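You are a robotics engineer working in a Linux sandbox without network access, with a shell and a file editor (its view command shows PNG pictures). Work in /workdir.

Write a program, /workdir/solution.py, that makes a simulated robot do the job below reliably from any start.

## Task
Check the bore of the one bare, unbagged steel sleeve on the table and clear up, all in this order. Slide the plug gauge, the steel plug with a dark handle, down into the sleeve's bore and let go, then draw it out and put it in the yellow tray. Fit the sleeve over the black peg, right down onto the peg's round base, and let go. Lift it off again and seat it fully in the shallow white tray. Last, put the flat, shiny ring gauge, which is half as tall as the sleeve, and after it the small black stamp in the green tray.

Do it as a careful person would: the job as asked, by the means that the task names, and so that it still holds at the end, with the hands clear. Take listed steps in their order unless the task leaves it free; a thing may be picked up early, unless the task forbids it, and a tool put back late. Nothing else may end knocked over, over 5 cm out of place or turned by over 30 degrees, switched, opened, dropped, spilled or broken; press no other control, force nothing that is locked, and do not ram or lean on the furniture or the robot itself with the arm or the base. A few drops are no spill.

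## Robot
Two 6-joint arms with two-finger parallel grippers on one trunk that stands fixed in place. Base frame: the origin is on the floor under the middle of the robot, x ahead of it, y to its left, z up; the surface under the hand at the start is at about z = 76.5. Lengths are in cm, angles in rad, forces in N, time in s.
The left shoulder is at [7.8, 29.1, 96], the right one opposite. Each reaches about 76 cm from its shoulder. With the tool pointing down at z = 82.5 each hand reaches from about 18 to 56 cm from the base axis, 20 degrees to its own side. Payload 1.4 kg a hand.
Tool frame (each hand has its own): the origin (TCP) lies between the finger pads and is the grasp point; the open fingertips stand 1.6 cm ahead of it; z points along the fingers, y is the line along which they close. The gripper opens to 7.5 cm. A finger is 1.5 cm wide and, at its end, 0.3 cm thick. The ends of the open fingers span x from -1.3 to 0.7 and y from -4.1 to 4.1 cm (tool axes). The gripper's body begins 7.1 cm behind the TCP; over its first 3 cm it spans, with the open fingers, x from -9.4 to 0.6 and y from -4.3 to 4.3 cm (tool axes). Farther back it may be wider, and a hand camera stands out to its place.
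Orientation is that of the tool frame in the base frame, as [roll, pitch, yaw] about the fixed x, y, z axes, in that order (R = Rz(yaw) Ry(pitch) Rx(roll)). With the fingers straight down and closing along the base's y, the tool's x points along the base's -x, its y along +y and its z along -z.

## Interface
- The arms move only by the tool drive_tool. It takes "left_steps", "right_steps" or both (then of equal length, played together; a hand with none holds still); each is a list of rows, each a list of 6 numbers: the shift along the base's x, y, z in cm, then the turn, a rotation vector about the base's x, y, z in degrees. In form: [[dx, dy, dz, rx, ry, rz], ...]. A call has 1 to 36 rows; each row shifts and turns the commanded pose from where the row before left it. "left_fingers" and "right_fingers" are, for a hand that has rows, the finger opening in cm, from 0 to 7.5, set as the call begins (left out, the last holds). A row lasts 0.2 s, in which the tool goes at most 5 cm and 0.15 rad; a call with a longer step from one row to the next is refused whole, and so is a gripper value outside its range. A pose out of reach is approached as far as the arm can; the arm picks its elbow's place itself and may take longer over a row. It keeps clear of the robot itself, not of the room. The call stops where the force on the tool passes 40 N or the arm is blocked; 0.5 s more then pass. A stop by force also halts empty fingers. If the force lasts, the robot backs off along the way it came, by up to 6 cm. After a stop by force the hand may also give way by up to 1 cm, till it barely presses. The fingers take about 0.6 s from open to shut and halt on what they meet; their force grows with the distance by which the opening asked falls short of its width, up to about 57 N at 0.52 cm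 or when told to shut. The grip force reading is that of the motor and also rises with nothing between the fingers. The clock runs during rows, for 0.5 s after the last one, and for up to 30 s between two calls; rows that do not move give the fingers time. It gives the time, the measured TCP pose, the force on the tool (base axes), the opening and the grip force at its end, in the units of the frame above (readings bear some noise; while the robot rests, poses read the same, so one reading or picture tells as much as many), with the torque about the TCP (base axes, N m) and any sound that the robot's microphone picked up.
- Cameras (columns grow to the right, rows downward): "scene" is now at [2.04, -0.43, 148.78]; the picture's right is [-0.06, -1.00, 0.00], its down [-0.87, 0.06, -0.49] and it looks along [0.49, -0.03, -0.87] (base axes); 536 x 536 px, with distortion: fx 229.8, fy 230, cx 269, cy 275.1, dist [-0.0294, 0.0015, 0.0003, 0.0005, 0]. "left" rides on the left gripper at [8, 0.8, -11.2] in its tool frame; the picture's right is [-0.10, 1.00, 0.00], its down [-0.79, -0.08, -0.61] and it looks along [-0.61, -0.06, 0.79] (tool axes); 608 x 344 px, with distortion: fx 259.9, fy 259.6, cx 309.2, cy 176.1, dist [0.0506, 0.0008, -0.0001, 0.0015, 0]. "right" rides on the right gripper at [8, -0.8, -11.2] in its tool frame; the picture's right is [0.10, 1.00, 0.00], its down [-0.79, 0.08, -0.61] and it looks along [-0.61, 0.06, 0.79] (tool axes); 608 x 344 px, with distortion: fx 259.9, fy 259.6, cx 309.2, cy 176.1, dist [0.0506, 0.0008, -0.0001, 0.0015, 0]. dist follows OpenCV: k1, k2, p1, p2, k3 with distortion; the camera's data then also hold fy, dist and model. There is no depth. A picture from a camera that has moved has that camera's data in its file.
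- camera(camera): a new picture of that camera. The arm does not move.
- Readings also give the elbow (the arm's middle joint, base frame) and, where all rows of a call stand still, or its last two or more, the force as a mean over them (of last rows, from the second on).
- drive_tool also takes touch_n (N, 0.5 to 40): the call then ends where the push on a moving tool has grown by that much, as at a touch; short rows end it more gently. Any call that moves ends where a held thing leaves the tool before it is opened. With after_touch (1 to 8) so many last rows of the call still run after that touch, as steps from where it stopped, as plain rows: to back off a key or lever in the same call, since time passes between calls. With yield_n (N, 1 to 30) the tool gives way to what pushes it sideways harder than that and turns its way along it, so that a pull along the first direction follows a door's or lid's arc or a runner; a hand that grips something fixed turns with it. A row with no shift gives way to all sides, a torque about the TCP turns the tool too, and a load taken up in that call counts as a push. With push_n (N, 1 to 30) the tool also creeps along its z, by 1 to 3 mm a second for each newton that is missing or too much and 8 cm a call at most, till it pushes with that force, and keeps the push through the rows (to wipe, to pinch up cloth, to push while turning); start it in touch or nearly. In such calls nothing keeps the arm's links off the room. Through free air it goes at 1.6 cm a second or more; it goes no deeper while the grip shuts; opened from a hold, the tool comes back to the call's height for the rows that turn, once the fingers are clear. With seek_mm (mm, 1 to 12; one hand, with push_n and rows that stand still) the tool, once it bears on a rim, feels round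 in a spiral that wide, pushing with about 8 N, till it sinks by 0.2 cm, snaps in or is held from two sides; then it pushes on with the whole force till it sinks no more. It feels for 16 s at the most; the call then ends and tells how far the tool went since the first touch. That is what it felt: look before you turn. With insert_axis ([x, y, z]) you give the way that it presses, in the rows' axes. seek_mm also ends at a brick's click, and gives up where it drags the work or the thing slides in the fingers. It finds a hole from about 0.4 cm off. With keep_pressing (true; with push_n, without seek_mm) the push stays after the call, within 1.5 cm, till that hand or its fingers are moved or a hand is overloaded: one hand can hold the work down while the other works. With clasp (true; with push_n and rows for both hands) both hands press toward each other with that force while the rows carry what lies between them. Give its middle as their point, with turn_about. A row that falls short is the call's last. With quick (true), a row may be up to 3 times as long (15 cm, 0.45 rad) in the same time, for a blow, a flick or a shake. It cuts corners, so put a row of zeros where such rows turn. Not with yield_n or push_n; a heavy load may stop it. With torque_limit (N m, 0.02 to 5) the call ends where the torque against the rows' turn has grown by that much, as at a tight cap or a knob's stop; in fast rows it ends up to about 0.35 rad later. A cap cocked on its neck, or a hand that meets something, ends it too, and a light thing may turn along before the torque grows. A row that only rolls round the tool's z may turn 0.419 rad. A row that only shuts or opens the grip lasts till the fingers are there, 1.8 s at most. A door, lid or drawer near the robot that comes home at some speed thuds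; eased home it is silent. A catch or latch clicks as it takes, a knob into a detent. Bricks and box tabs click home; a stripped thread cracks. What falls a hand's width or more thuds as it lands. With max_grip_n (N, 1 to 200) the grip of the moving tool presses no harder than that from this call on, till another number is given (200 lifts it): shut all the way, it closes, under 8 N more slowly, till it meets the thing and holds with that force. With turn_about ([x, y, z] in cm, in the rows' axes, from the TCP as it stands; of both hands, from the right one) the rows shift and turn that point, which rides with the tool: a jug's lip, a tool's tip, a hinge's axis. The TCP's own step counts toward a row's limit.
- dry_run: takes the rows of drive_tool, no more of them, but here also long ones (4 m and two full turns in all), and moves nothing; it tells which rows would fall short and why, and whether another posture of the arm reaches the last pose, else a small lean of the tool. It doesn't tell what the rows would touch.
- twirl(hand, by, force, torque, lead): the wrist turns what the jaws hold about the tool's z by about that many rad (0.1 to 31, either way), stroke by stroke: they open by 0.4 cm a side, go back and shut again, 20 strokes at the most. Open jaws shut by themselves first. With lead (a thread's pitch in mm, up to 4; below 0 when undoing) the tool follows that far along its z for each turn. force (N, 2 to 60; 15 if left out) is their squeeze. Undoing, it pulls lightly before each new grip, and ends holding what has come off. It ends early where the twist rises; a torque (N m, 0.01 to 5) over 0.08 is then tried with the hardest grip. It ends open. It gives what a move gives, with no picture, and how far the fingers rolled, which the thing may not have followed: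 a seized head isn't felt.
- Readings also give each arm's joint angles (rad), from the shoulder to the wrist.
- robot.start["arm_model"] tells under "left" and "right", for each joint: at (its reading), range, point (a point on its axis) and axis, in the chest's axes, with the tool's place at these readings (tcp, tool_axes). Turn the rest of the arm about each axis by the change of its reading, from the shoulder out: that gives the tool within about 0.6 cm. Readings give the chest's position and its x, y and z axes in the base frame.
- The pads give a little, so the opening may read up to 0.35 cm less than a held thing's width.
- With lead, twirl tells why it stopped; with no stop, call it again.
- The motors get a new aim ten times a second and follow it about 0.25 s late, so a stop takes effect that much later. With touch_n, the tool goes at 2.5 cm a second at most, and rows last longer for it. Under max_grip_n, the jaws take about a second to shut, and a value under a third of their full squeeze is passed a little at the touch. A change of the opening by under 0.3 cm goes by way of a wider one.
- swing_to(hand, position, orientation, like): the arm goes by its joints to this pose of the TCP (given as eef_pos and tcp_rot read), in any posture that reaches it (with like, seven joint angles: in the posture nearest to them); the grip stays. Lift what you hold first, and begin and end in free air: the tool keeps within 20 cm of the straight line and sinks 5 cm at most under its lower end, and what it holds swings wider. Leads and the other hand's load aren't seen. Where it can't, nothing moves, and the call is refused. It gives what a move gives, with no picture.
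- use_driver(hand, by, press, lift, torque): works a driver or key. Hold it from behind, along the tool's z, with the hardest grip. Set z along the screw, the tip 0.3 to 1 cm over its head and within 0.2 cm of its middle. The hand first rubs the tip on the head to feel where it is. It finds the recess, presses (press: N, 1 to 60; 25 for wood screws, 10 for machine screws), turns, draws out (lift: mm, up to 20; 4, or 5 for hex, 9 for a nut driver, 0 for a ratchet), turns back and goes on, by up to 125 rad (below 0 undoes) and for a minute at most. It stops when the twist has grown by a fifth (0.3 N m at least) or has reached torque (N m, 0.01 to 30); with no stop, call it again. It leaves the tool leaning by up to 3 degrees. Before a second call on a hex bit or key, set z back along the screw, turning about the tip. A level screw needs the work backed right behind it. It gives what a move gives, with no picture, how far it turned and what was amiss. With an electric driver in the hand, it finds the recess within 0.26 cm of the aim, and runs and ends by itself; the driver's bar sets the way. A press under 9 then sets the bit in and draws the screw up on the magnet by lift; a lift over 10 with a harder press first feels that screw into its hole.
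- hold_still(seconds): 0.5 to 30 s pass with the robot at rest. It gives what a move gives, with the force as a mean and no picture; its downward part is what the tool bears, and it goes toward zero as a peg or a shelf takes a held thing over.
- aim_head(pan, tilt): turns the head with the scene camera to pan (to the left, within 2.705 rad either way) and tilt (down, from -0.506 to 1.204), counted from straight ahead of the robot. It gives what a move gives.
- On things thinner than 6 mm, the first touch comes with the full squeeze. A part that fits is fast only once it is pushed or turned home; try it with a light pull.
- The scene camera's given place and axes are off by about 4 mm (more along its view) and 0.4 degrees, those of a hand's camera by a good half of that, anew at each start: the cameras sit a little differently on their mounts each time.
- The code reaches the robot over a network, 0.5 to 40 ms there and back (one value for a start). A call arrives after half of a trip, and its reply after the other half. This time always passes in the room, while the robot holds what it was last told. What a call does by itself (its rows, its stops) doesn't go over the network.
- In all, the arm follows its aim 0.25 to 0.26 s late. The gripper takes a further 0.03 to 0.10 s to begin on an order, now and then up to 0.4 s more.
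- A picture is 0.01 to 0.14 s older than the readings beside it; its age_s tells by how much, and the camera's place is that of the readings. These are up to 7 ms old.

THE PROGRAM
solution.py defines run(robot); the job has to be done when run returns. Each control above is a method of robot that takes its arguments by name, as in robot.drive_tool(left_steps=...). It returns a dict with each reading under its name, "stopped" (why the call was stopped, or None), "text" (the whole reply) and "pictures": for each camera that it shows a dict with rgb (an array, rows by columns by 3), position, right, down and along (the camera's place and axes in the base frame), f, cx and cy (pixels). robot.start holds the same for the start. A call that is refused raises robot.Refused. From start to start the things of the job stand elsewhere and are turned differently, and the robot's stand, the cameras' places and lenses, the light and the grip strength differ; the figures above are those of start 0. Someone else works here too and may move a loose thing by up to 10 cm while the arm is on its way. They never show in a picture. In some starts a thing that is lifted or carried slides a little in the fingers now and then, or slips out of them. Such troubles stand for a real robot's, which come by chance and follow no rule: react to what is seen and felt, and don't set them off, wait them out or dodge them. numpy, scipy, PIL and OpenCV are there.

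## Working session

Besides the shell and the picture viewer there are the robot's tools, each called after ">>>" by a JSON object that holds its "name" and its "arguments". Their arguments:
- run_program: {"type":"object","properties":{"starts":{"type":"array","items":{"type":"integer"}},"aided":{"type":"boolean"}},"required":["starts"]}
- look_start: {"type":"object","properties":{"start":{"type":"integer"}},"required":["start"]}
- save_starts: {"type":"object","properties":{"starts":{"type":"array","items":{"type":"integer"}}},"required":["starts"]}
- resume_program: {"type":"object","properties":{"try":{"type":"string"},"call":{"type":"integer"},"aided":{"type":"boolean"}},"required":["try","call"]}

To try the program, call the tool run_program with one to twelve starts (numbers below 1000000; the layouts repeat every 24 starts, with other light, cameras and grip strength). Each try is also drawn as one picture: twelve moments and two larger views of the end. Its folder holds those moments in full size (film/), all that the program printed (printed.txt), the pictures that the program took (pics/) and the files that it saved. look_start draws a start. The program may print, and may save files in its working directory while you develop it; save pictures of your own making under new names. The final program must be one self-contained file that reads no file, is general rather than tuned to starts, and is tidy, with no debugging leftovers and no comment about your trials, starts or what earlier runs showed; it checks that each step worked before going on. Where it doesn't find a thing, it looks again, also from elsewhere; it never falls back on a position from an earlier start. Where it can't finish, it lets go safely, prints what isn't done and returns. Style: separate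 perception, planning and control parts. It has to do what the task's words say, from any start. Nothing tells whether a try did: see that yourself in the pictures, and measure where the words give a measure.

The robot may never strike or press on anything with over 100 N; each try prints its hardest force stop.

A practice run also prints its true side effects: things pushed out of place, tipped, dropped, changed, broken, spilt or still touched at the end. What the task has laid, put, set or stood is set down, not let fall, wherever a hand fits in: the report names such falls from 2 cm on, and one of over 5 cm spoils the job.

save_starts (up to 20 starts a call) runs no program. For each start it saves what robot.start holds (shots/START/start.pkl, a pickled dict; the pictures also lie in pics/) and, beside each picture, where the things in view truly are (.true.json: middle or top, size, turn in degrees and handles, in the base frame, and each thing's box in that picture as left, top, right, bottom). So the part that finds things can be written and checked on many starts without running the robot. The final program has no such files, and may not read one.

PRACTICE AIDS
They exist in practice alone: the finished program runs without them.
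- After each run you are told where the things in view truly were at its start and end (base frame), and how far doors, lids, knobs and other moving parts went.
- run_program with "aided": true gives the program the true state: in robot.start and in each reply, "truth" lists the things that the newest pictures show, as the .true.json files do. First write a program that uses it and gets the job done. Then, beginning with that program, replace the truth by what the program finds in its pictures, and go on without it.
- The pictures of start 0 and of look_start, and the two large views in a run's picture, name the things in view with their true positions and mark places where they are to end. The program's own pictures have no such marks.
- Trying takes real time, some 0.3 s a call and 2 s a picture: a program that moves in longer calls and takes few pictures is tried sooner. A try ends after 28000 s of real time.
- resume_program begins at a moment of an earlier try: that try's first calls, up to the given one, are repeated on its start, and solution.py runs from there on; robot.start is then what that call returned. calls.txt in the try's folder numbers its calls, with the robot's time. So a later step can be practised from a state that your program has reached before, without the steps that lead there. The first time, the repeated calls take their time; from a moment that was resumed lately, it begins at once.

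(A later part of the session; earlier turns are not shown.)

```bash
cd /workdir; for s in 22 23; do for c in scene left right; do echo $s $c; python3 -c "
import json
for x in json.load(open('shots/$s/pics/000_$c.true.json'))['things']: print('  ',x)
"; done; done
cat > dev/mont.py <<'E'
import pickle,cv2,numpy as np
for g in range(4):
    ims=[]
    for s in range(g*6,g*6+6):
        d=pickle.load(open(f'shots/{s}/start.pkl','rb'))
        im=d['pictures']['scene']['rgb'][:,:,::-1].copy()
        cv2.putText(im,str(s),(5,20),0,0.7,(0,0,255),2)
        ims.append(im)
    cv2.imwrite(f'view/m{g}.png',np.vstack([np.hstack(ims[:3]),np.hstack(ims[3:])]))
E
python3 dev/mont.py
```

```text
22 scene
   {'name': 'plug gauge', 'centre': [51.8, 2.0, 82.0], 'size': [4.6, 4.6, 11.0], 'yaw': 36.0, 'tilt': 0, 'foot_top_z': [76.5, 87.5], 'box': [378, 275, 404, 304]}
   {'name': "sleeve's bore", 'top': [33.9, 19.8, 76.5], 'size': [4.6, 4.6], 'yaw': -76.0}
   {'name': 'yellow sample tray', 'top': [55.2, 19.8, 76.7], 'size': [17.0, 10.0], 'yaw': 135.0}
   {'name': 'bare steel sleeve', 'centre': [33.9, 19.8, 78.2], 'size': [6.8, 6.8, 3.5], 'yaw': -76.0, 'tilt': 0, 'foot_top_z': [76.5, 80.0], 'box': [292, 288, 316, 314]}
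   {'name': 'base of the gauge peg', 'top': [41.7, 30.4, 77.6], 'size': [8.0, 8.0], 'yaw': 135.0}
   {'name': 'white to-measure tray', 'top': [48.4, 39.2, 76.8], 'size': [16.6, 8.6], 'yaw': 135.0}
   {'name': '30 mm ring gauge', 'centre': [4.0, 54.2, 77.4], 'size': [6.2, 6.2, 1.8], 'yaw': -137.0, 'tilt': 0, 'foot_top_z': [76.5, 78.3], 'box': [136, 294, 160, 316]}
   {'name': 'green bore-ok tray', 'top': [26.0, 52.8, 76.7], 'size': [17.0, 10.0], 'yaw': -45.0}
   {'name': 'green bore-ok tray', 'centre': [26.0, 52.8, 78.2], 'size': [19.0, 12.0, 3.5], 'yaw': -45.0, 'tilt': 0, 'foot_top_z': [76.5, 80.0], 'box': [195, 239, 236, 276]}
   {'name': 'black bore gauge peg', 'centre': [41.7, 30.4, 79.4], 'size': [10.0, 10.0, 5.8], 'yaw': 135.0, 'tilt': 0, 'foot_top_z': [76.5, 82.3], 'box': [275, 252, 307, 281]}
   {'name': 'white to-measure tray', 'centre': [48.4, 39.2, 77.5], 'size': [18.0, 10.0, 2.0], 'yaw': 135.0, 'tilt': 0, 'foot_top_z': [76.5, 78.5], 'box': [255, 225, 311, 253]}
   {'name': 'bagged steel sleeve', 'centre': [32.2, 68.9, 78.5], 'size': [7.0, 7.0, 3.6], 'yaw': 175.0, 'tilt': 0, 'foot_top_z': [76.7, 80.3]}
   {'name': 'bagged steel sleeve', 'centre': [51.2, 60.5, 78.3], 'size': [7.0, 7.0, 3.6], 'yaw': 92.0, 'tilt': 0, 'foot_top_z': [76.5, 80.1], 'box': [232, 195, 249, 213]}
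   {'name': 'milky bag', 'centre': [31.9, 69.8, 76.6], 'corners': [[19.6, 68.0, 76.5], [35.7, 57.5, 76.5], [44.7, 71.3, 76.5], [28.6, 81.8, 76.5]], 'top_z': 76.6, 'box': [199, 205, 217, 240]}
   {'name': 'milky bag', 'centre': [31.0, 70.3, 76.7], 'corners': [[31.3, 57.4, 76.5], [43.7, 68.2, 76.6], [31.1, 82.7, 76.5], [18.7, 71.9, 76.5]], 'top_z': 76.8, 'box': [199, 210, 213, 240]}
   {'name': 'bagged steel sleeve', 'centre': [60.5, 44.2, 78.3], 'size': [7.0, 7.0, 3.6], 'yaw': -25.0, 'tilt': 0, 'foot_top_z': [76.5, 80.1], 'box': [283, 201, 303, 222]}
22 left
   {'name': 'plug gauge', 'centre': [51.8, 2.0, 82.0], 'size': [4.6, 4.6, 11.0], 'yaw': 36.0, 'tilt': 0, 'foot_top_z': [76.5, 87.5], 'box': [93, 193, 150, 251]}
   {'name': "sleeve's bore", 'top': [33.9, 19.8, 76.5], 'size': [4.6, 4.6], 'yaw': -76.0}
   {'name': 'yellow sample tray', 'top': [55.2, 19.8, 76.7], 'size': [17.0, 10.0], 'yaw': 135.0}
   {'name': 'bare steel sleeve', 'centre': [33.9, 19.8, 78.2], 'size': [6.8, 6.8, 3.5], 'yaw': -76.0, 'tilt': 0, 'foot_top_z': [76.5, 80.0], 'box': [147, 84, 207, 138]}
   {'name': 'base of the gauge peg', 'top': [41.7, 30.4, 77.6], 'size': [8.0, 8.0], 'yaw': 135.0}
   {'name': 'white to-measure tray', 'top': [48.4, 39.2, 76.8], 'size': [16.6, 8.6], 'yaw': 135.0}
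   {'name': '30 mm ring gauge', 'centre': [4.0, 54.2, 77.4], 'size': [6.2, 6.2, 1.8], 'yaw': -137.0, 'tilt': 0, 'foot_top_z': [76.5, 78.3]}
   {'name': 'green bore-ok tray', 'top': [26.0, 52.8, 76.7], 'size': [17.0, 10.0], 'yaw': -45.0}
   {'name': 'green bore-ok tray', 'centre': [26.0, 52.8, 78.2], 'size': [19.0, 12.0, 3.5], 'yaw': -45.0, 'tilt': 0, 'foot_top_z': [76.5, 80.0], 'box': [328, -6, 509, 108]}
   {'name': 'black bore gauge peg', 'centre': [41.7, 30.4, 79.4], 'size': [10.0, 10.0, 5.8], 'yaw': 135.0, 'tilt': 0, 'foot_top_z': [76.5, 82.3], 'box': [232, 116, 294, 173]}
   {'name': 'white to-measure tray', 'centre': [48.4, 39.2, 77.5], 'size': [18.0, 10.0, 2.0], 'yaw': 135.0, 'tilt': 0, 'foot_top_z': [76.5, 78.5], 'box': [272, 123, 375, 215]}
   {'name': 'bagged steel sleeve', 'centre': [32.2, 68.9, 78.5], 'size': [7.0, 7.0, 3.6], 'yaw': 175.0, 'tilt': 0, 'foot_top_z': [76.7, 80.3], 'box': [511, 5, 609, 82]}
   {'name': 'bagged steel sleeve', 'centre': [51.2, 60.5, 78.3], 'size': [7.0, 7.0, 3.6], 'yaw': 92.0, 'tilt': 0, 'foot_top_z': [76.5, 80.1], 'box': [422, 152, 474, 197]}
   {'name': 'milky bag', 'centre': [31.9, 69.8, 76.6], 'corners': [[19.6, 68.0, 76.5], [35.7, 57.5, 76.5], [44.7, 71.3, 76.5], [28.6, 81.8, 76.5]], 'top_z': 76.6, 'box': [443, -14, 644, 128]}
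   {'name': 'milky bag', 'centre': [31.0, 70.3, 76.7], 'corners': [[31.3, 57.4, 76.5], [43.7, 68.2, 76.6], [31.1, 82.7, 76.5], [18.7, 71.9, 76.5]], 'top_z': 76.8, 'box': [448, -14, 644, 124]}
   {'name': 'bagged steel sleeve', 'centre': [60.5, 44.2, 78.3], 'size': [7.0, 7.0, 3.6], 'yaw': -25.0, 'tilt': 0, 'foot_top_z': [76.5, 80.1], 'box': [333, 202, 371, 238]}
22 right
   {'name': 'plug gauge', 'centre': [51.8, 2.0, 82.0], 'size': [4.6, 4.6, 11.0], 'yaw': 36.0, 'tilt': 0, 'foot_top_z': [76.5, 87.5], 'box': [523, 217, 642, 331]}
   {'name': "sleeve's bore", 'top': [33.9, 19.8, 76.5], 'size': [4.6, 4.6], 'yaw': -76.0}
   {'name': 'yellow sample tray', 'top': [55.2, 19.8, 76.7], 'size': [17.0, 10.0], 'yaw': 135.0}
   {'name': 'bare steel sleeve', 'centre': [33.9, 19.8, 78.2], 'size': [6.8, 6.8, 3.5], 'yaw': -76.0, 'tilt': 0, 'foot_top_z': [76.5, 80.0]}
   {'name': 'base of the gauge peg', 'top': [41.7, 30.4, 77.6], 'size': [8.0, 8.0], 'yaw': 135.0}
   {'name': 'white to-measure tray', 'top': [48.4, 39.2, 76.8], 'size': [16.6, 8.6], 'yaw': 135.0}
   {'name': '30 mm ring gauge', 'centre': [4.0, 54.2, 77.4], 'size': [6.2, 6.2, 1.8], 'yaw': -137.0, 'tilt': 0, 'foot_top_z': [76.5, 78.3]}
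   {'name': 'green bore-ok tray', 'top': [26.0, 52.8, 76.7], 'size': [17.0, 10.0], 'yaw': -45.0}
   {'name': 'green bore-ok tray', 'centre': [26.0, 52.8, 78.2], 'size': [19.0, 12.0, 3.5], 'yaw': -45.0, 'tilt': 0, 'foot_top_z': [76.5, 80.0]}
   {'name': 'black bore gauge peg', 'centre': [41.7, 30.4, 79.4], 'size': [10.0, 10.0, 5.8], 'yaw': 135.0, 'tilt': 0, 'foot_top_z': [76.5, 82.3]}
   {'name': 'white to-measure tray', 'centre': [48.4, 39.2, 77.5], 'size': [18.0, 10.0, 2.0], 'yaw': 135.0, 'tilt': 0, 'foot_top_z': [76.5, 78.5]}
   {'name': 'bagged steel sleeve', 'centre': [32.2, 68.9, 78.5], 'size': [7.0, 7.0, 3.6], 'yaw': 175.0, 'tilt': 0, 'foot_top_z': [76.7, 80.3]}
   {'name': 'bagged steel sleeve', 'centre': [51.2, 60.5, 78.3], 'size': [7.0, 7.0, 3.6], 'yaw': 92.0, 'tilt': 0, 'foot_top_z': [76.5, 80.1]}
   {'name': 'milky bag', 'centre': [31.9, 69.8, 76.6], 'corners': [[19.6, 68.0, 76.5], [35.7, 57.5, 76.5], [44.7, 71.3, 76.5], [28.6, 81.8, 76.5]], 'top_z': 76.6}
   {'name': 'milky bag', 'centre': [31.0, 70.3, 76.7], 'corners': [[31.3, 57.4, 76.5], [43.7, 68.2, 76.6], [31.1, 82.7, 76.5], [18.7, 71.9, 76.5]], 'top_z': 76.8}
   {'name': 'bagged steel sleeve', 'centre': [60.5, 44.2, 78.3], 'size': [7.0, 7.0, 3.6], 'yaw': -25.0, 'tilt': 0, 'foot_top_z': [76.5, 80.1]}
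23 scene
   {'name': 'plug gauge', 'centre': [34.7, -18.0, 82.0], 'size': [4.6, 4.6, 11.0], 'yaw': -29.0, 'tilt': 0, 'foot_top_z': [76.5, 87.5], 'box': [305, 283, 322, 311]}
   {'name': "sleeve's bore", 'top': [29.4, -6.0, 76.5], 'size': [4.6, 4.6], 'yaw': -47.0}
   {'name': 'yellow sample tray', 'top': [44.0, -36.9, 76.7], 'size': [17.0, 10.0], 'yaw': -150.0}
   {'name': 'bare steel sleeve', 'centre': [29.4, -6.0, 78.2], 'size': [6.8, 6.8, 3.5], 'yaw': -47.0, 'tilt': 0, 'foot_top_z': [76.5, 80.0], 'box': [263, 309, 288, 337]}
   {'name': 'base of the gauge peg', 'top': [46.0, -8.0, 77.6], 'size': [8.0, 8.0], 'yaw': 90.0}
   {'name': 'white to-measure tray', 'top': [57.0, -6.5, 76.8], 'size': [16.6, 8.6], 'yaw': 90.0}
   {'name': '30 mm ring gauge', 'centre': [35.2, 30.9, 77.4], 'size': [6.2, 6.2, 1.8], 'yaw': -121.0, 'tilt': 0, 'foot_top_z': [76.5, 78.3], 'box': [133, 308, 158, 331]}
   {'name': 'pre-inked inspection stamp', 'centre': [28.7, 8.3, 79.9], 'size': [5.8, 2.8, 6.8], 'yaw': -91.0, 'tilt': 0, 'foot_top_z': [76.5, 83.3], 'box': [211, 320, 236, 339]}
   {'name': 'yellow sample tray', 'centre': [44.0, -36.9, 78.2], 'size': [19.0, 12.0, 3.5], 'yaw': -150.0, 'tilt': 0, 'foot_top_z': [76.5, 80.0], 'box': [334, 245, 403, 300]}
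   {'name': 'black bore gauge peg', 'centre': [46.0, -8.0, 79.4], 'size': [10.0, 10.0, 5.8], 'yaw': 90.0, 'tilt': 0, 'foot_top_z': [76.5, 82.3], 'box': [259, 260, 291, 289]}
   {'name': 'bagged steel sleeve', 'centre': [65.3, -34.5, 78.3], 'size': [7.0, 7.0, 3.6], 'yaw': 34.0, 'tilt': 0, 'foot_top_z': [76.5, 80.1], 'box': [330, 210, 350, 225]}
   {'name': 'bagged steel sleeve', 'centre': [66.3, -26.5, 78.3], 'size': [7.0, 7.0, 3.6], 'yaw': 112.0, 'tilt': 0, 'foot_top_z': [76.5, 80.1], 'box': [308, 210, 330, 231]}
   {'name': 'bagged steel sleeve', 'centre': [64.0, -42.5, 78.3], 'size': [7.0, 7.0, 3.6], 'yaw': 53.0, 'tilt': 0, 'foot_top_z': [76.5, 80.1]}
   {'name': 'bagged steel sleeve', 'centre': [66.3, -18.9, 78.3], 'size': [7.0, 7.0, 3.6], 'yaw': -172.0, 'tilt': 0, 'foot_top_z': [76.5, 80.1], 'box': [288, 211, 309, 232]}
   {'name': 'white to-measure tray', 'centre': [57.0, -6.5, 77.5], 'size': [18.0, 10.0, 2.0], 'yaw': 90.0, 'tilt': 0, 'foot_top_z': [76.5, 78.5], 'box': [238, 231, 294, 261]}
   {'name': 'bagged steel sleeve', 'centre': [72.5, -30.5, 78.3], 'size': [7.0, 7.0, 3.6], 'yaw': -129.0, 'tilt': 0, 'foot_top_z': [76.5, 80.1], 'box': [316, 197, 336, 216]}
23 left
   {'name': 'plug gauge', 'centre': [34.7, -18.0, 82.0], 'size': [4.6, 4.6, 11.0], 'yaw': -29.0, 'tilt': 0, 'foot_top_z': [76.5, 87.5], 'box': [111, 100, 173, 162]}
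   {'name': "sleeve's bore", 'top': [29.4, -6.0, 76.5], 'size': [4.6, 4.6], 'yaw': -47.0}
   {'name': 'yellow sample tray', 'top': [44.0, -36.9, 76.7], 'size': [17.0, 10.0], 'yaw': -150.0}
   {'name': 'bare steel sleeve', 'centre': [29.4, -6.0, 78.2], 'size': [6.8, 6.8, 3.5], 'yaw': -47.0, 'tilt': 0, 'foot_top_z': [76.5, 80.0], 'box': [183, 49, 242, 108]}
   {'name': 'base of the gauge peg', 'top': [46.0, -8.0, 77.6], 'size': [8.0, 8.0], 'yaw': 90.0}
   {'name': 'white to-measure tray', 'top': [57.0, -6.5, 76.8], 'size': [16.6, 8.6], 'yaw': 90.0}
   {'name': '30 mm ring gauge', 'centre': [35.2, 30.9, 77.4], 'size': [6.2, 6.2, 1.8], 'yaw': -121.0, 'tilt': 0, 'foot_top_z': [76.5, 78.3], 'box': [452, 65, 510, 113]}
   {'name': 'pre-inked inspection stamp', 'centre': [28.7, 8.3, 79.9], 'size': [5.8, 2.8, 6.8], 'yaw': -91.0, 'tilt': 0, 'foot_top_z': [76.5, 83.3], 'box': [292, 48, 338, 90]}
   {'name': 'yellow sample tray', 'centre': [44.0, -36.9, 78.2], 'size': [19.0, 12.0, 3.5], 'yaw': -150.0, 'tilt': 0, 'foot_top_z': [76.5, 80.0], 'box': [-6, 117, 147, 216]}
   {'name': 'black bore gauge peg', 'centre': [46.0, -8.0, 79.4], 'size': [10.0, 10.0, 5.8], 'yaw': 90.0, 'tilt': 0, 'foot_top_z': [76.5, 82.3], 'box': [210, 141, 266, 183]}
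   {'name': 'bagged steel sleeve', 'centre': [65.3, -34.5, 78.3], 'size': [7.0, 7.0, 3.6], 'yaw': 34.0, 'tilt': 0, 'foot_top_z': [76.5, 80.1], 'box': [135, 221, 170, 249]}
   {'name': 'bagged steel sleeve', 'centre': [66.3, -26.5, 78.3], 'size': [7.0, 7.0, 3.6], 'yaw': 112.0, 'tilt': 0, 'foot_top_z': [76.5, 80.1]}
   {'name': 'bagged steel sleeve', 'centre': [64.0, -42.5, 78.3], 'size': [7.0, 7.0, 3.6], 'yaw': 53.0, 'tilt': 0, 'foot_top_z': [76.5, 80.1], 'box': [105, 219, 139, 249]}
   {'name': 'bagged steel sleeve', 'centre': [66.3, -18.9, 78.3], 'size': [7.0, 7.0, 3.6], 'yaw': -172.0, 'tilt': 0, 'foot_top_z': [76.5, 80.1]}
   {'name': 'white to-measure tray', 'centre': [57.0, -6.5, 77.5], 'size': [18.0, 10.0, 2.0], 'yaw': 90.0, 'tilt': 0, 'foot_top_z': [76.5, 78.5], 'box': [255, 184, 304, 222]}
   {'name': 'bagged steel sleeve', 'centre': [72.5, -30.5, 78.3], 'size': [7.0, 7.0, 3.6], 'yaw': -129.0, 'tilt': 0, 'foot_top_z': [76.5, 80.1]}
23 right
   {'name': 'plug gauge', 'centre': [34.7, -18.0, 82.0], 'size': [4.6, 4.6, 11.0], 'yaw': -29.0, 'tilt': 0, 'foot_top_z': [76.5, 87.5], 'box': [440, 3, 624, 112]}
   {'name': "sleeve's bore", 'top': [29.4, -6.0, 76.5], 'size': [4.6, 4.6], 'yaw': -47.0}
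   {'name': 'yellow sample tray', 'top': [44.0, -36.9, 76.7], 'size': [17.0, 10.0], 'yaw': -150.0}
   {'name': 'bare steel sleeve', 'centre': [29.4, -6.0, 78.2], 'size': [6.8, 6.8, 3.5], 'yaw': -47.0, 'tilt': 0, 'foot_top_z': [76.5, 80.0], 'box': [634, -14, 644, 27]}
   {'name': 'base of the gauge peg', 'top': [46.0, -8.0, 77.6], 'size': [8.0, 8.0], 'yaw': 90.0}
   {'name': 'white to-measure tray', 'top': [57.0, -6.5, 76.8], 'size': [16.6, 8.6], 'yaw': 90.0}
   {'name': '30 mm ring gauge', 'centre': [35.2, 30.9, 77.4], 'size': [6.2, 6.2, 1.8], 'yaw': -121.0, 'tilt': 0, 'foot_top_z': [76.5, 78.3]}
   {'name': 'pre-inked inspection stamp', 'centre': [28.7, 8.3, 79.9], 'size': [5.8, 2.8, 6.8], 'yaw': -91.0, 'tilt': 0, 'foot_top_z': [76.5, 83.3]}
   {'name': 'yellow sample tray', 'centre': [44.0, -36.9, 78.2], 'size': [19.0, 12.0, 3.5], 'yaw': -150.0, 'tilt': 0, 'foot_top_z': [76.5, 80.0], 'box': [85, -6, 326, 229]}
   {'name': 'black bore gauge peg', 'centre': [46.0, -8.0, 79.4], 'size': [10.0, 10.0, 5.8], 'yaw': 90.0, 'tilt': 0, 'foot_top_z': [76.5, 82.3], 'box': [460, 133, 586, 232]}
   {'name': 'bagged steel sleeve', 'centre': [65.3, -34.5, 78.3], 'size': [7.0, 7.0, 3.6], 'yaw': 34.0, 'tilt': 0, 'foot_top_z': [76.5, 80.1], 'box': [232, 247, 282, 263]}
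   {'name': 'bagged steel sleeve', 'centre': [66.3, -26.5, 78.3], 'size': [7.0, 7.0, 3.6], 'yaw': 112.0, 'tilt': 0, 'foot_top_z': [76.5, 80.1], 'box': [294, 258, 338, 298]}
   {'name': 'bagged steel sleeve', 'centre': [64.0, -42.5, 78.3], 'size': [7.0, 7.0, 3.6], 'yaw': 53.0, 'tilt': 0, 'foot_top_z': [76.5, 80.1]}
   {'name': 'bagged steel sleeve', 'centre': [66.3, -18.9, 78.3], 'size': [7.0, 7.0, 3.6], 'yaw': -172.0, 'tilt': 0, 'foot_top_z': [76.5, 80.1], 'box': [338, 264, 372, 300]}
   {'name': 'white to-measure tray', 'centre': [57.0, -6.5, 77.5], 'size': [18.0, 10.0, 2.0], 'yaw': 90.0, 'tilt': 0, 'foot_top_z': [76.5, 78.5], 'box': [449, 218, 587, 294]}
   {'name': 'bagged steel sleeve', 'centre': [72.5, -30.5, 78.3], 'size': [7.0, 7.0, 3.6], 'yaw': -129.0, 'tilt': 0, 'foot_top_z': [76.5, 80.1]}
```

View /workdir/view/m0.png

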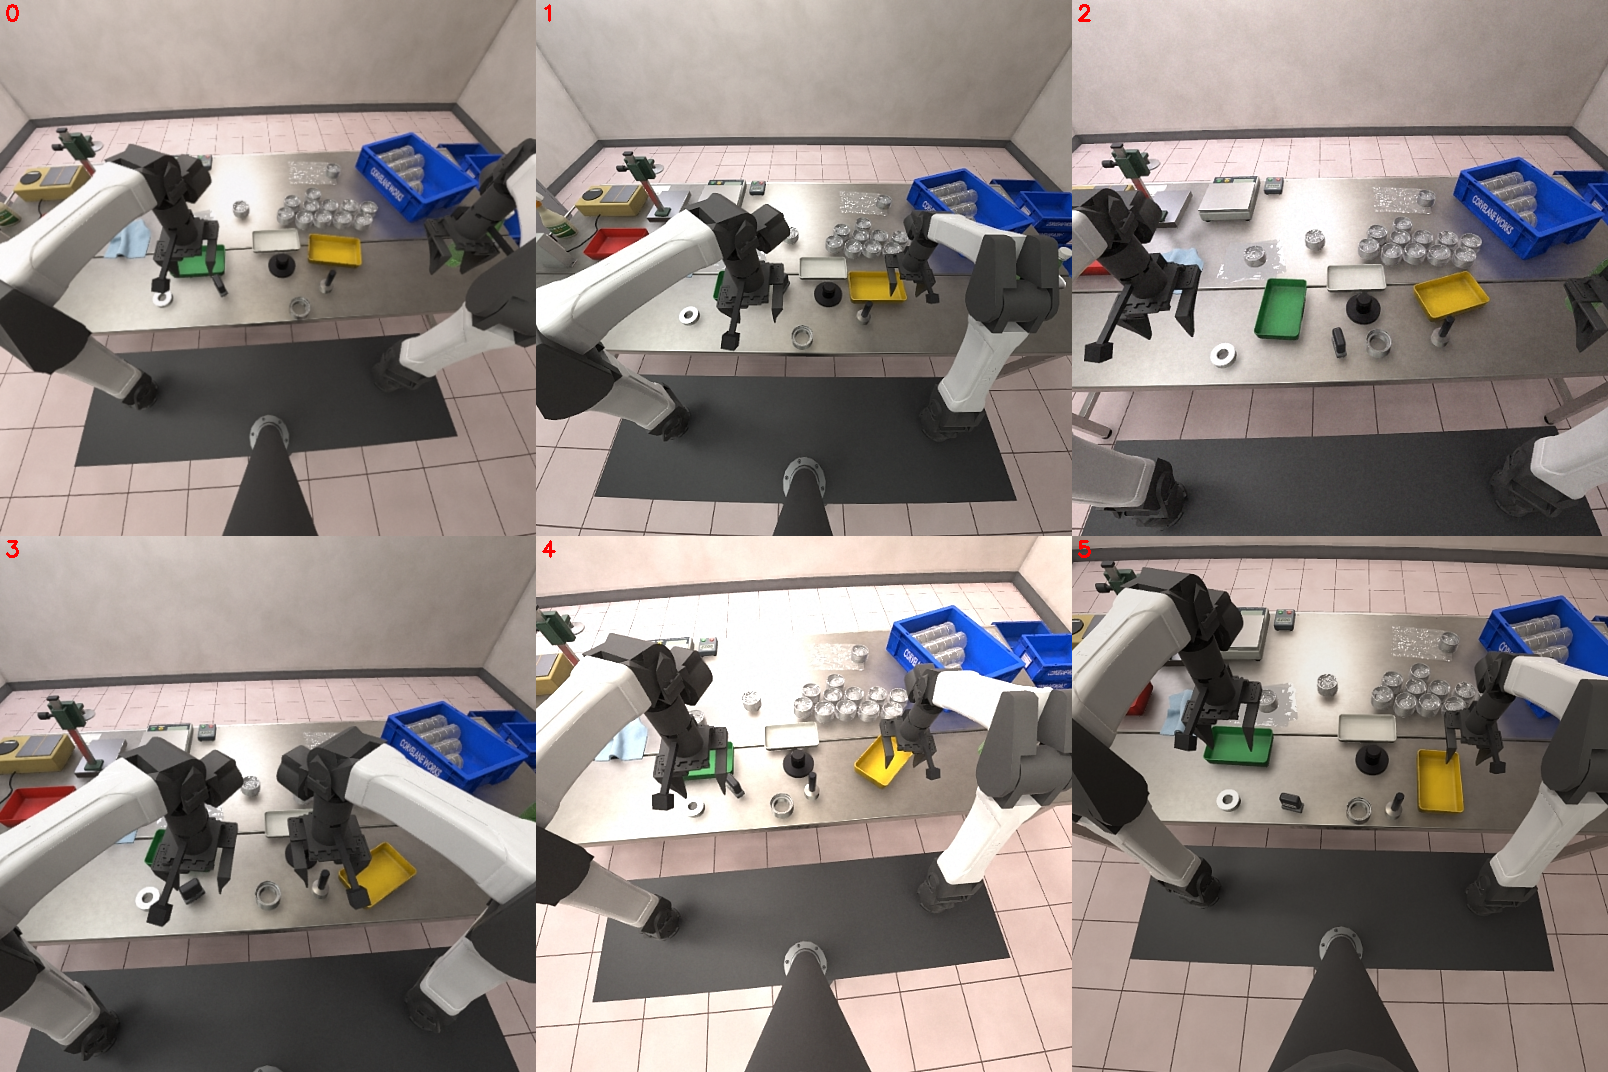

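View /workdir/view/m1.png

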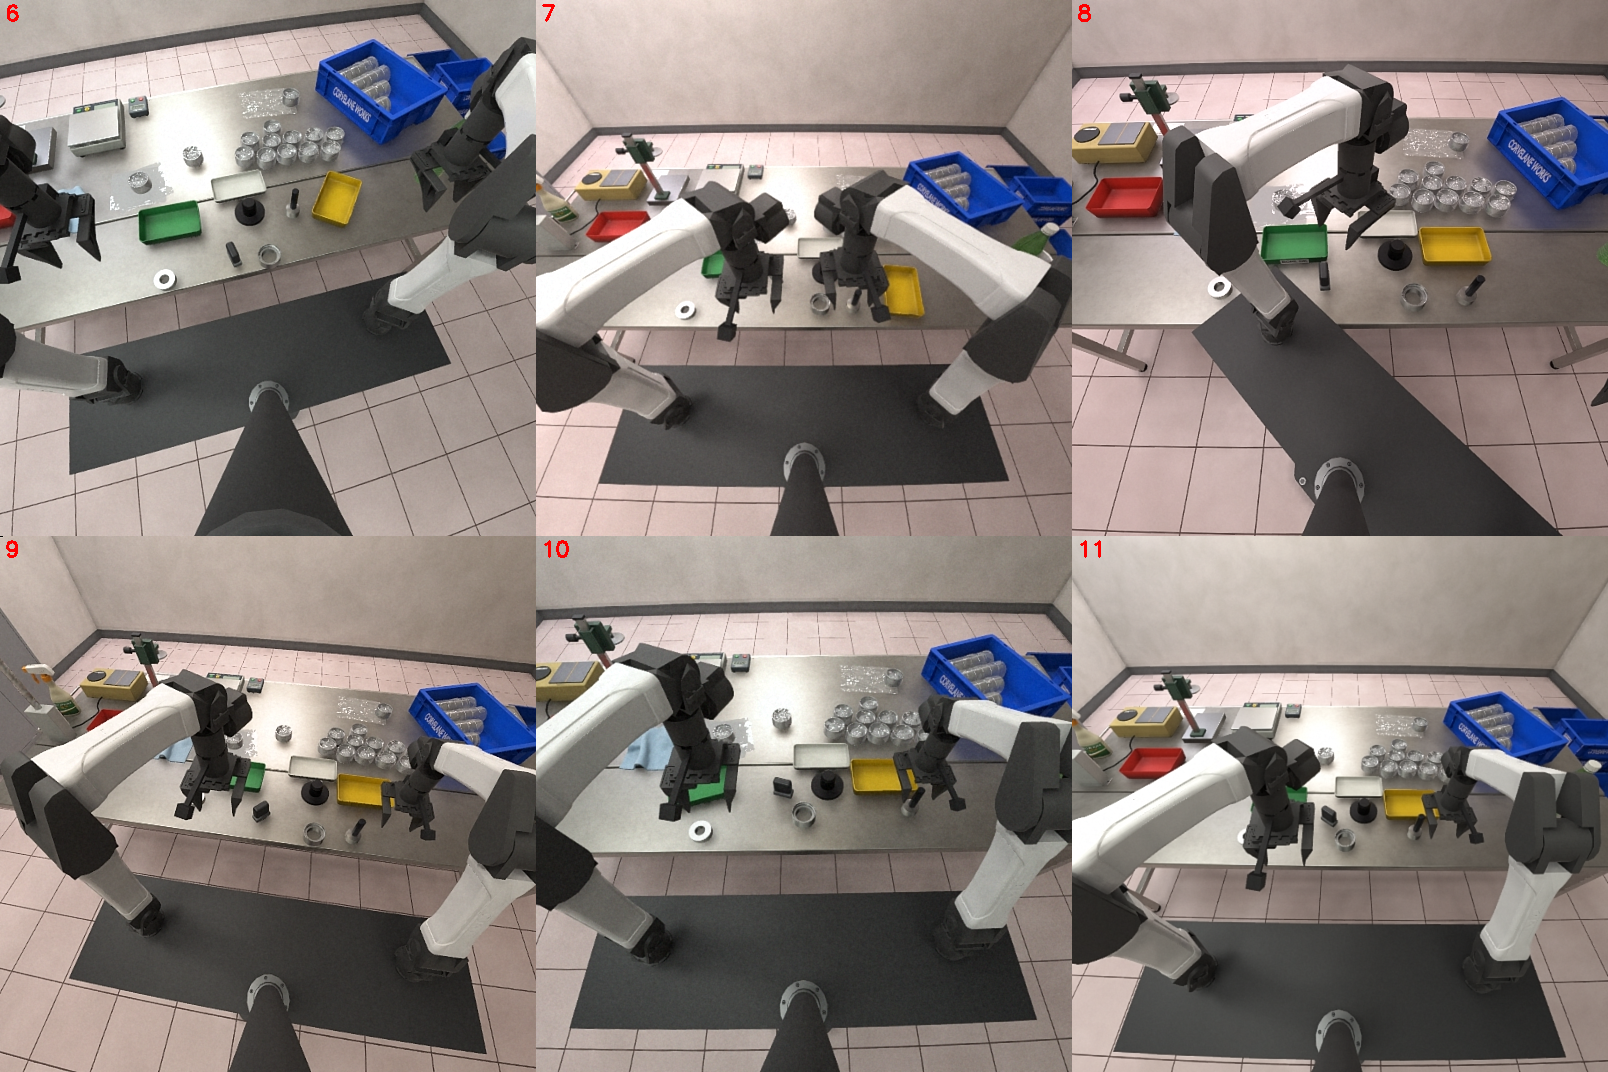

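View /workdir/view/m3.png

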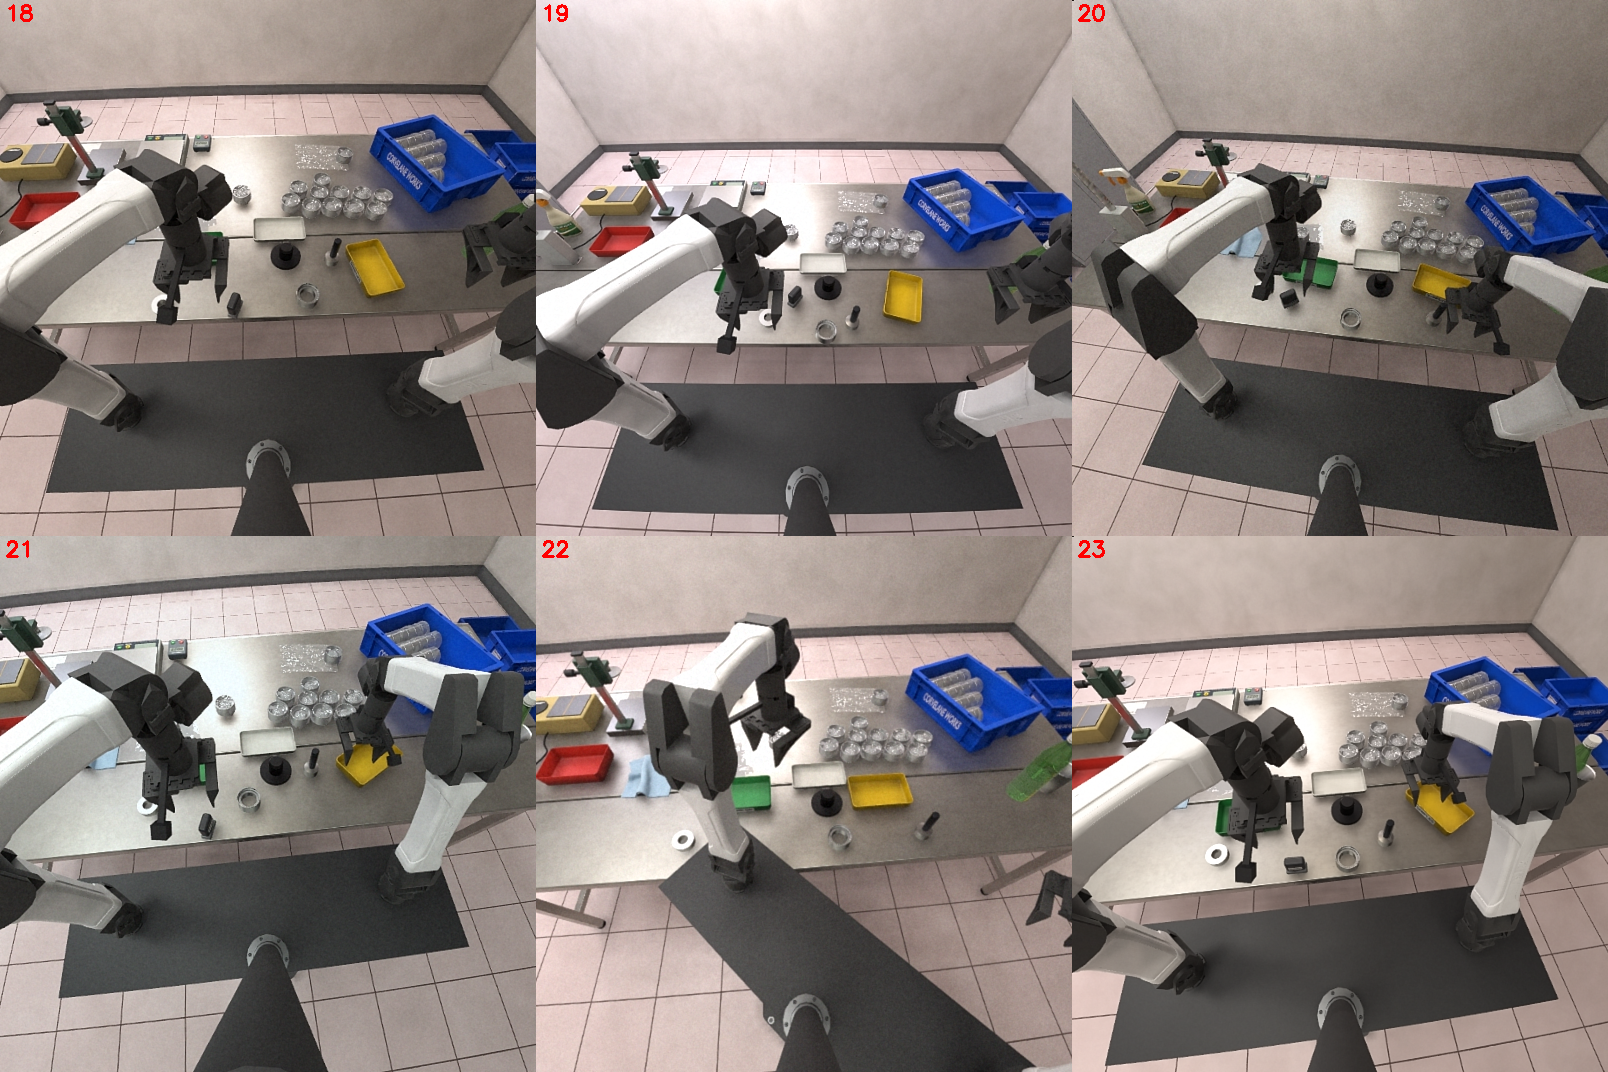

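```bash
cd /workdir; cat > dev/mont2.py <<'E'
import pickle,cv2,numpy as np
ims=[]
for s,c in [(0,'left'),(3,'right'),(7,'right'),(16,'right'),(5,'left'),(14,'left')]:
    d=pickle.load(open(f'shots/{s}/start.pkl','rb'))
    im=d['pictures'][c]['rgb'][:,:,::-1].copy()
    im=cv2.resize(im,None,fx=1.4,fy=1.4,interpolation=cv2.INTER_CUBIC)
    cv2.putText(im,f'{s} {c}',(5,20),0,0.7,(0,0,255),2)
    ims.append(im)
cv2.imwrite(f'view/h.png',np.vstack([np.hstack(ims[:2]),np.hstack(ims[2:4]),np.hstack(ims[4:])]))
E
python3 dev/mont2.py
```

```text
(no output)
```

View /workdir/view/h.png

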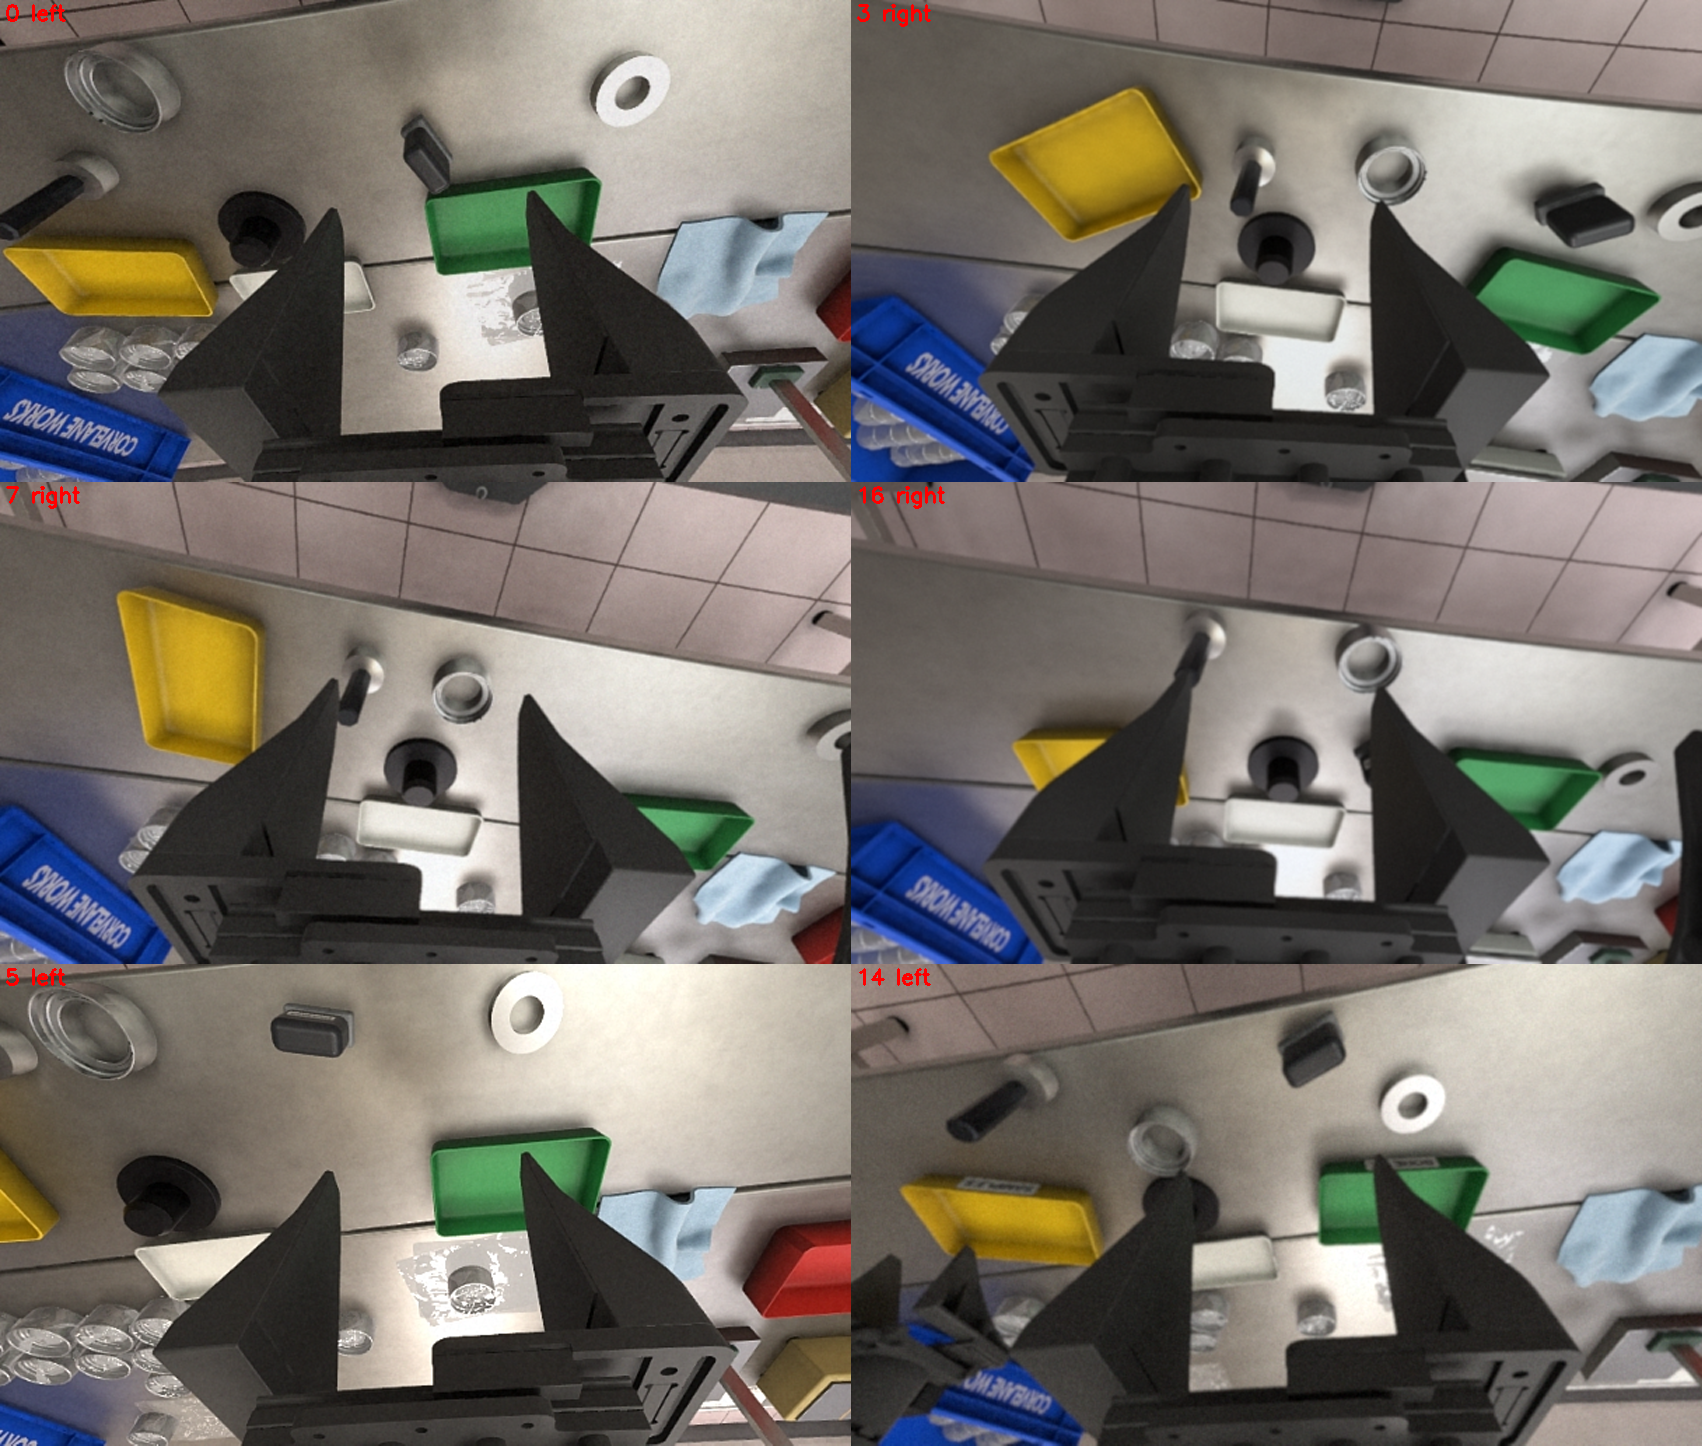

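```bash
cd /workdir; cat > dev/tr.py <<'E'
import json,pickle,numpy as np,cv2
from scipy.spatial.transform import Rotation as Rot
from scipy.optimize import least_squares
def camRt(p):
    R=np.array([p['right'],p['down'],p['along']],float).T
    u,_,vt=np.linalg.svd(R); return u@vt,np.array(p['position'],float)
def proj(p,R,t,X):
    Y=(np.asarray(X,float)-t)@R
    x=Y[:,0]/Y[:,2];y=Y[:,1]/Y[:,2];k1,k2,p1,p2,k3=p['dist'];r2=x*x+y*y
    g=1+k1*r2+k2*r2*r2
    return np.c_[p['f']*(x*g+2*p1*x*y+p2*(r2+2*x*x))+p['cx'],p['fy']*(y*g+p1*(r2+2*y*y)+2*p2*x*y)+p['cy']]
def corners(x):
    s=np.array(x['size'])/2;c=np.array([[a,b,d] for a in(-1,1) for b in(-1,1) for d in(-1,1)])*s
    return Rot.from_euler('z',x['yaw'],degrees=True).apply(c)+x['centre']
def fit(p,things,W,H,verbose=False):
    R,t=camRt(p)
    th=[x for x in things if 'box' in x and 'size' in x and x.get('tilt',0)==0 and len(x['size'])==3 and x['box'][0]>0 and x['box'][1]>0 and x['box'][2]<W and x['box'][3]<H and any(k in x['name'] for k in('plug','bare','ring','stamp','tray','peg'))]
    def res(v):
        R2=Rot.from_rotvec(v[:3]).as_matrix()@R;o=[]
        for x in th:
            u=proj(p,R2,t+v[3:],corners(x));o+=list(np.r_[u.min(0),u.max(0)]-x['box'])
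        return np.array(o)
    if len(th)<3: return None
    r=least_squares(res,np.zeros(6),loss='soft_l1')
    if verbose:
        for x,e in zip(th,r.fun.reshape(-1,4)): print(x['name'],e.round(1))
    return r.x,np.sqrt(np.mean(r.fun**2)),len(th)
if __name__=='__main__':
  np.set_printoptions(suppress=True,linewidth=200)
  for s in range(6):
    d=pickle.load(open(f'shots/{s}/start.pkl','rb'))
    for c in['scene','left','right']:
        p=d['pictures'][c];H,W=p['rgb'].shape[:2]
        o=fit(p,json.load(open(f'shots/{s}/pics/000_{c}.true.json'))['things'],W,H,s==0)
        if o: print(s,c,np.degrees(o[0][:3]).round(2),o[0][3:].round(2),round(o[1],2),o[2])
E
python3 dev/tr.py
```

```text
plug gauge [-5.3 -1.2  4.7  4.3]
bare steel sleeve [-5.8 -0.7  0.7  4.1]
30 mm ring gauge [-0.  -5.1  6.1  2.2]
pre-inked inspection stamp [-0.9 -0.2  0.2  0.1]
green bore-ok tray [ 0.9 -1.7  0.9  0.5]
black bore gauge peg [-0.8 -6.2  1.5  0.6]
yellow sample tray [-2.6 -0.5 -1.6  3.2]
white to-measure tray [-0.  -0.8  0.   0.6]
0 scene [-0.05  6.44  0.93] [ 7.66 -0.71  5.9 ] 2.84 8
bare steel sleeve [-0.1 -6.5 19.8  7.4]
30 mm ring gauge [-11.4  -4.1  -0.1  10.9]
pre-inked inspection stamp [-0.4  0.6  3.4  5.1]
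green bore-ok tray [ 0.1 -1.7 -2.   1.7]
black bore gauge peg [-23.4  -2.5   9.4  15.5]
yellow sample tray [ 0.  -3.7  5.2 -0.6]
white to-measure tray [-1.8 -2.3  1.8  8.7]
0 left [ 0.87 -0.03 -1.73] [ 0.43 -0.7   1.24] 8.05 7
plug gauge [-2.1 -7.2  4.8  3.3]
bare steel sleeve [-5.6  0.5 -0.9  4.2]
black bore gauge peg [-9.  -2.8 32.  12.7]
yellow sample tray [  3.3 -13.2   1.7  -0. ]
white to-measure tray [-19.4  -7.1   0.7  -0.2]
0 right [-2.75  2.62 -0.73] [0.92 1.45 5.64] 10.08 5
1 scene [0.89 4.5  0.9 ] [ 4.7  -1.73  4.17] 2.73 7
1 left [-2.13  1.54  1.1 ] [ 1.43 -0.07  3.44] 13.28 7
1 right [ 1.77  9.75 -5.22] [ 1.37 -2.98  5.9 ] 17.88 4
2 scene [-0.03  5.18 -0.08] [ 6.64 -0.04  4.45] 2.17 6
2 left [ 1.86 -0.67  3.13] [ 0.56 -1.94  2.47] 2.06 3
2 right [-5.82 10.8  -3.63] [5.26 6.65 8.61] 12.46 3
3 scene [-0.03  6.24  0.2 ] [ 7.37 -0.42  6.13] 4.03 8
3 left [ 0.04  1.4  -8.68] [1.49 2.39 2.89] 13.46 7
3 right [-3.91  3.51 -0.06] [ 1.85 -0.09  1.42] 6.63 7
4 scene [-0.9   5.97  1.36] [5.56 0.21 9.18] 3.56 7
4 left [-4.91  3.97 -0.55] [1.91 3.65 3.17] 10.62 6
5 scene [2.63 1.87 0.58] [ 2.27 -3.92  3.2 ] 3.05 7
5 left [ 3.21  2.41 -0.99] [ 0.79 -0.01  1.39] 11.21 5
```

```bash
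cd /workdir; cat > dev/ov.py <<'E'
import sys;sys.path.insert(0,'dev')
from tr import *
ims=[]
for s,c in [(0,'left'),(3,'right')]:
    d=pickle.load(open(f'shots/{s}/start.pkl','rb'))
    p=d['pictures'][c];im=p['rgb'][:,:,::-1].copy();K=2.5
    im=cv2.resize(im,None,fx=K,fy=K,interpolation=cv2.INTER_CUBIC)
    R,t=camRt(p)
    for x in json.load(open(f'shots/{s}/pics/000_{c}.true.json'))['things']:
        if 'box' in x:
            b=(np.array(x['box'])*K).astype(int);cv2.rectangle(im,tuple(b[:2]),tuple(b[2:]),(255,0,255),1)
            u=proj(p,R,t,corners(x))*K
            for q in u: cv2.circle(im,tuple(q.astype(int)),2,(0,0,255),-1)
    ims.append(im[:700])
cv2.imwrite('view/a.png',np.vstack(ims))
E
python3 dev/ov.py
```

```text
(no output)
```

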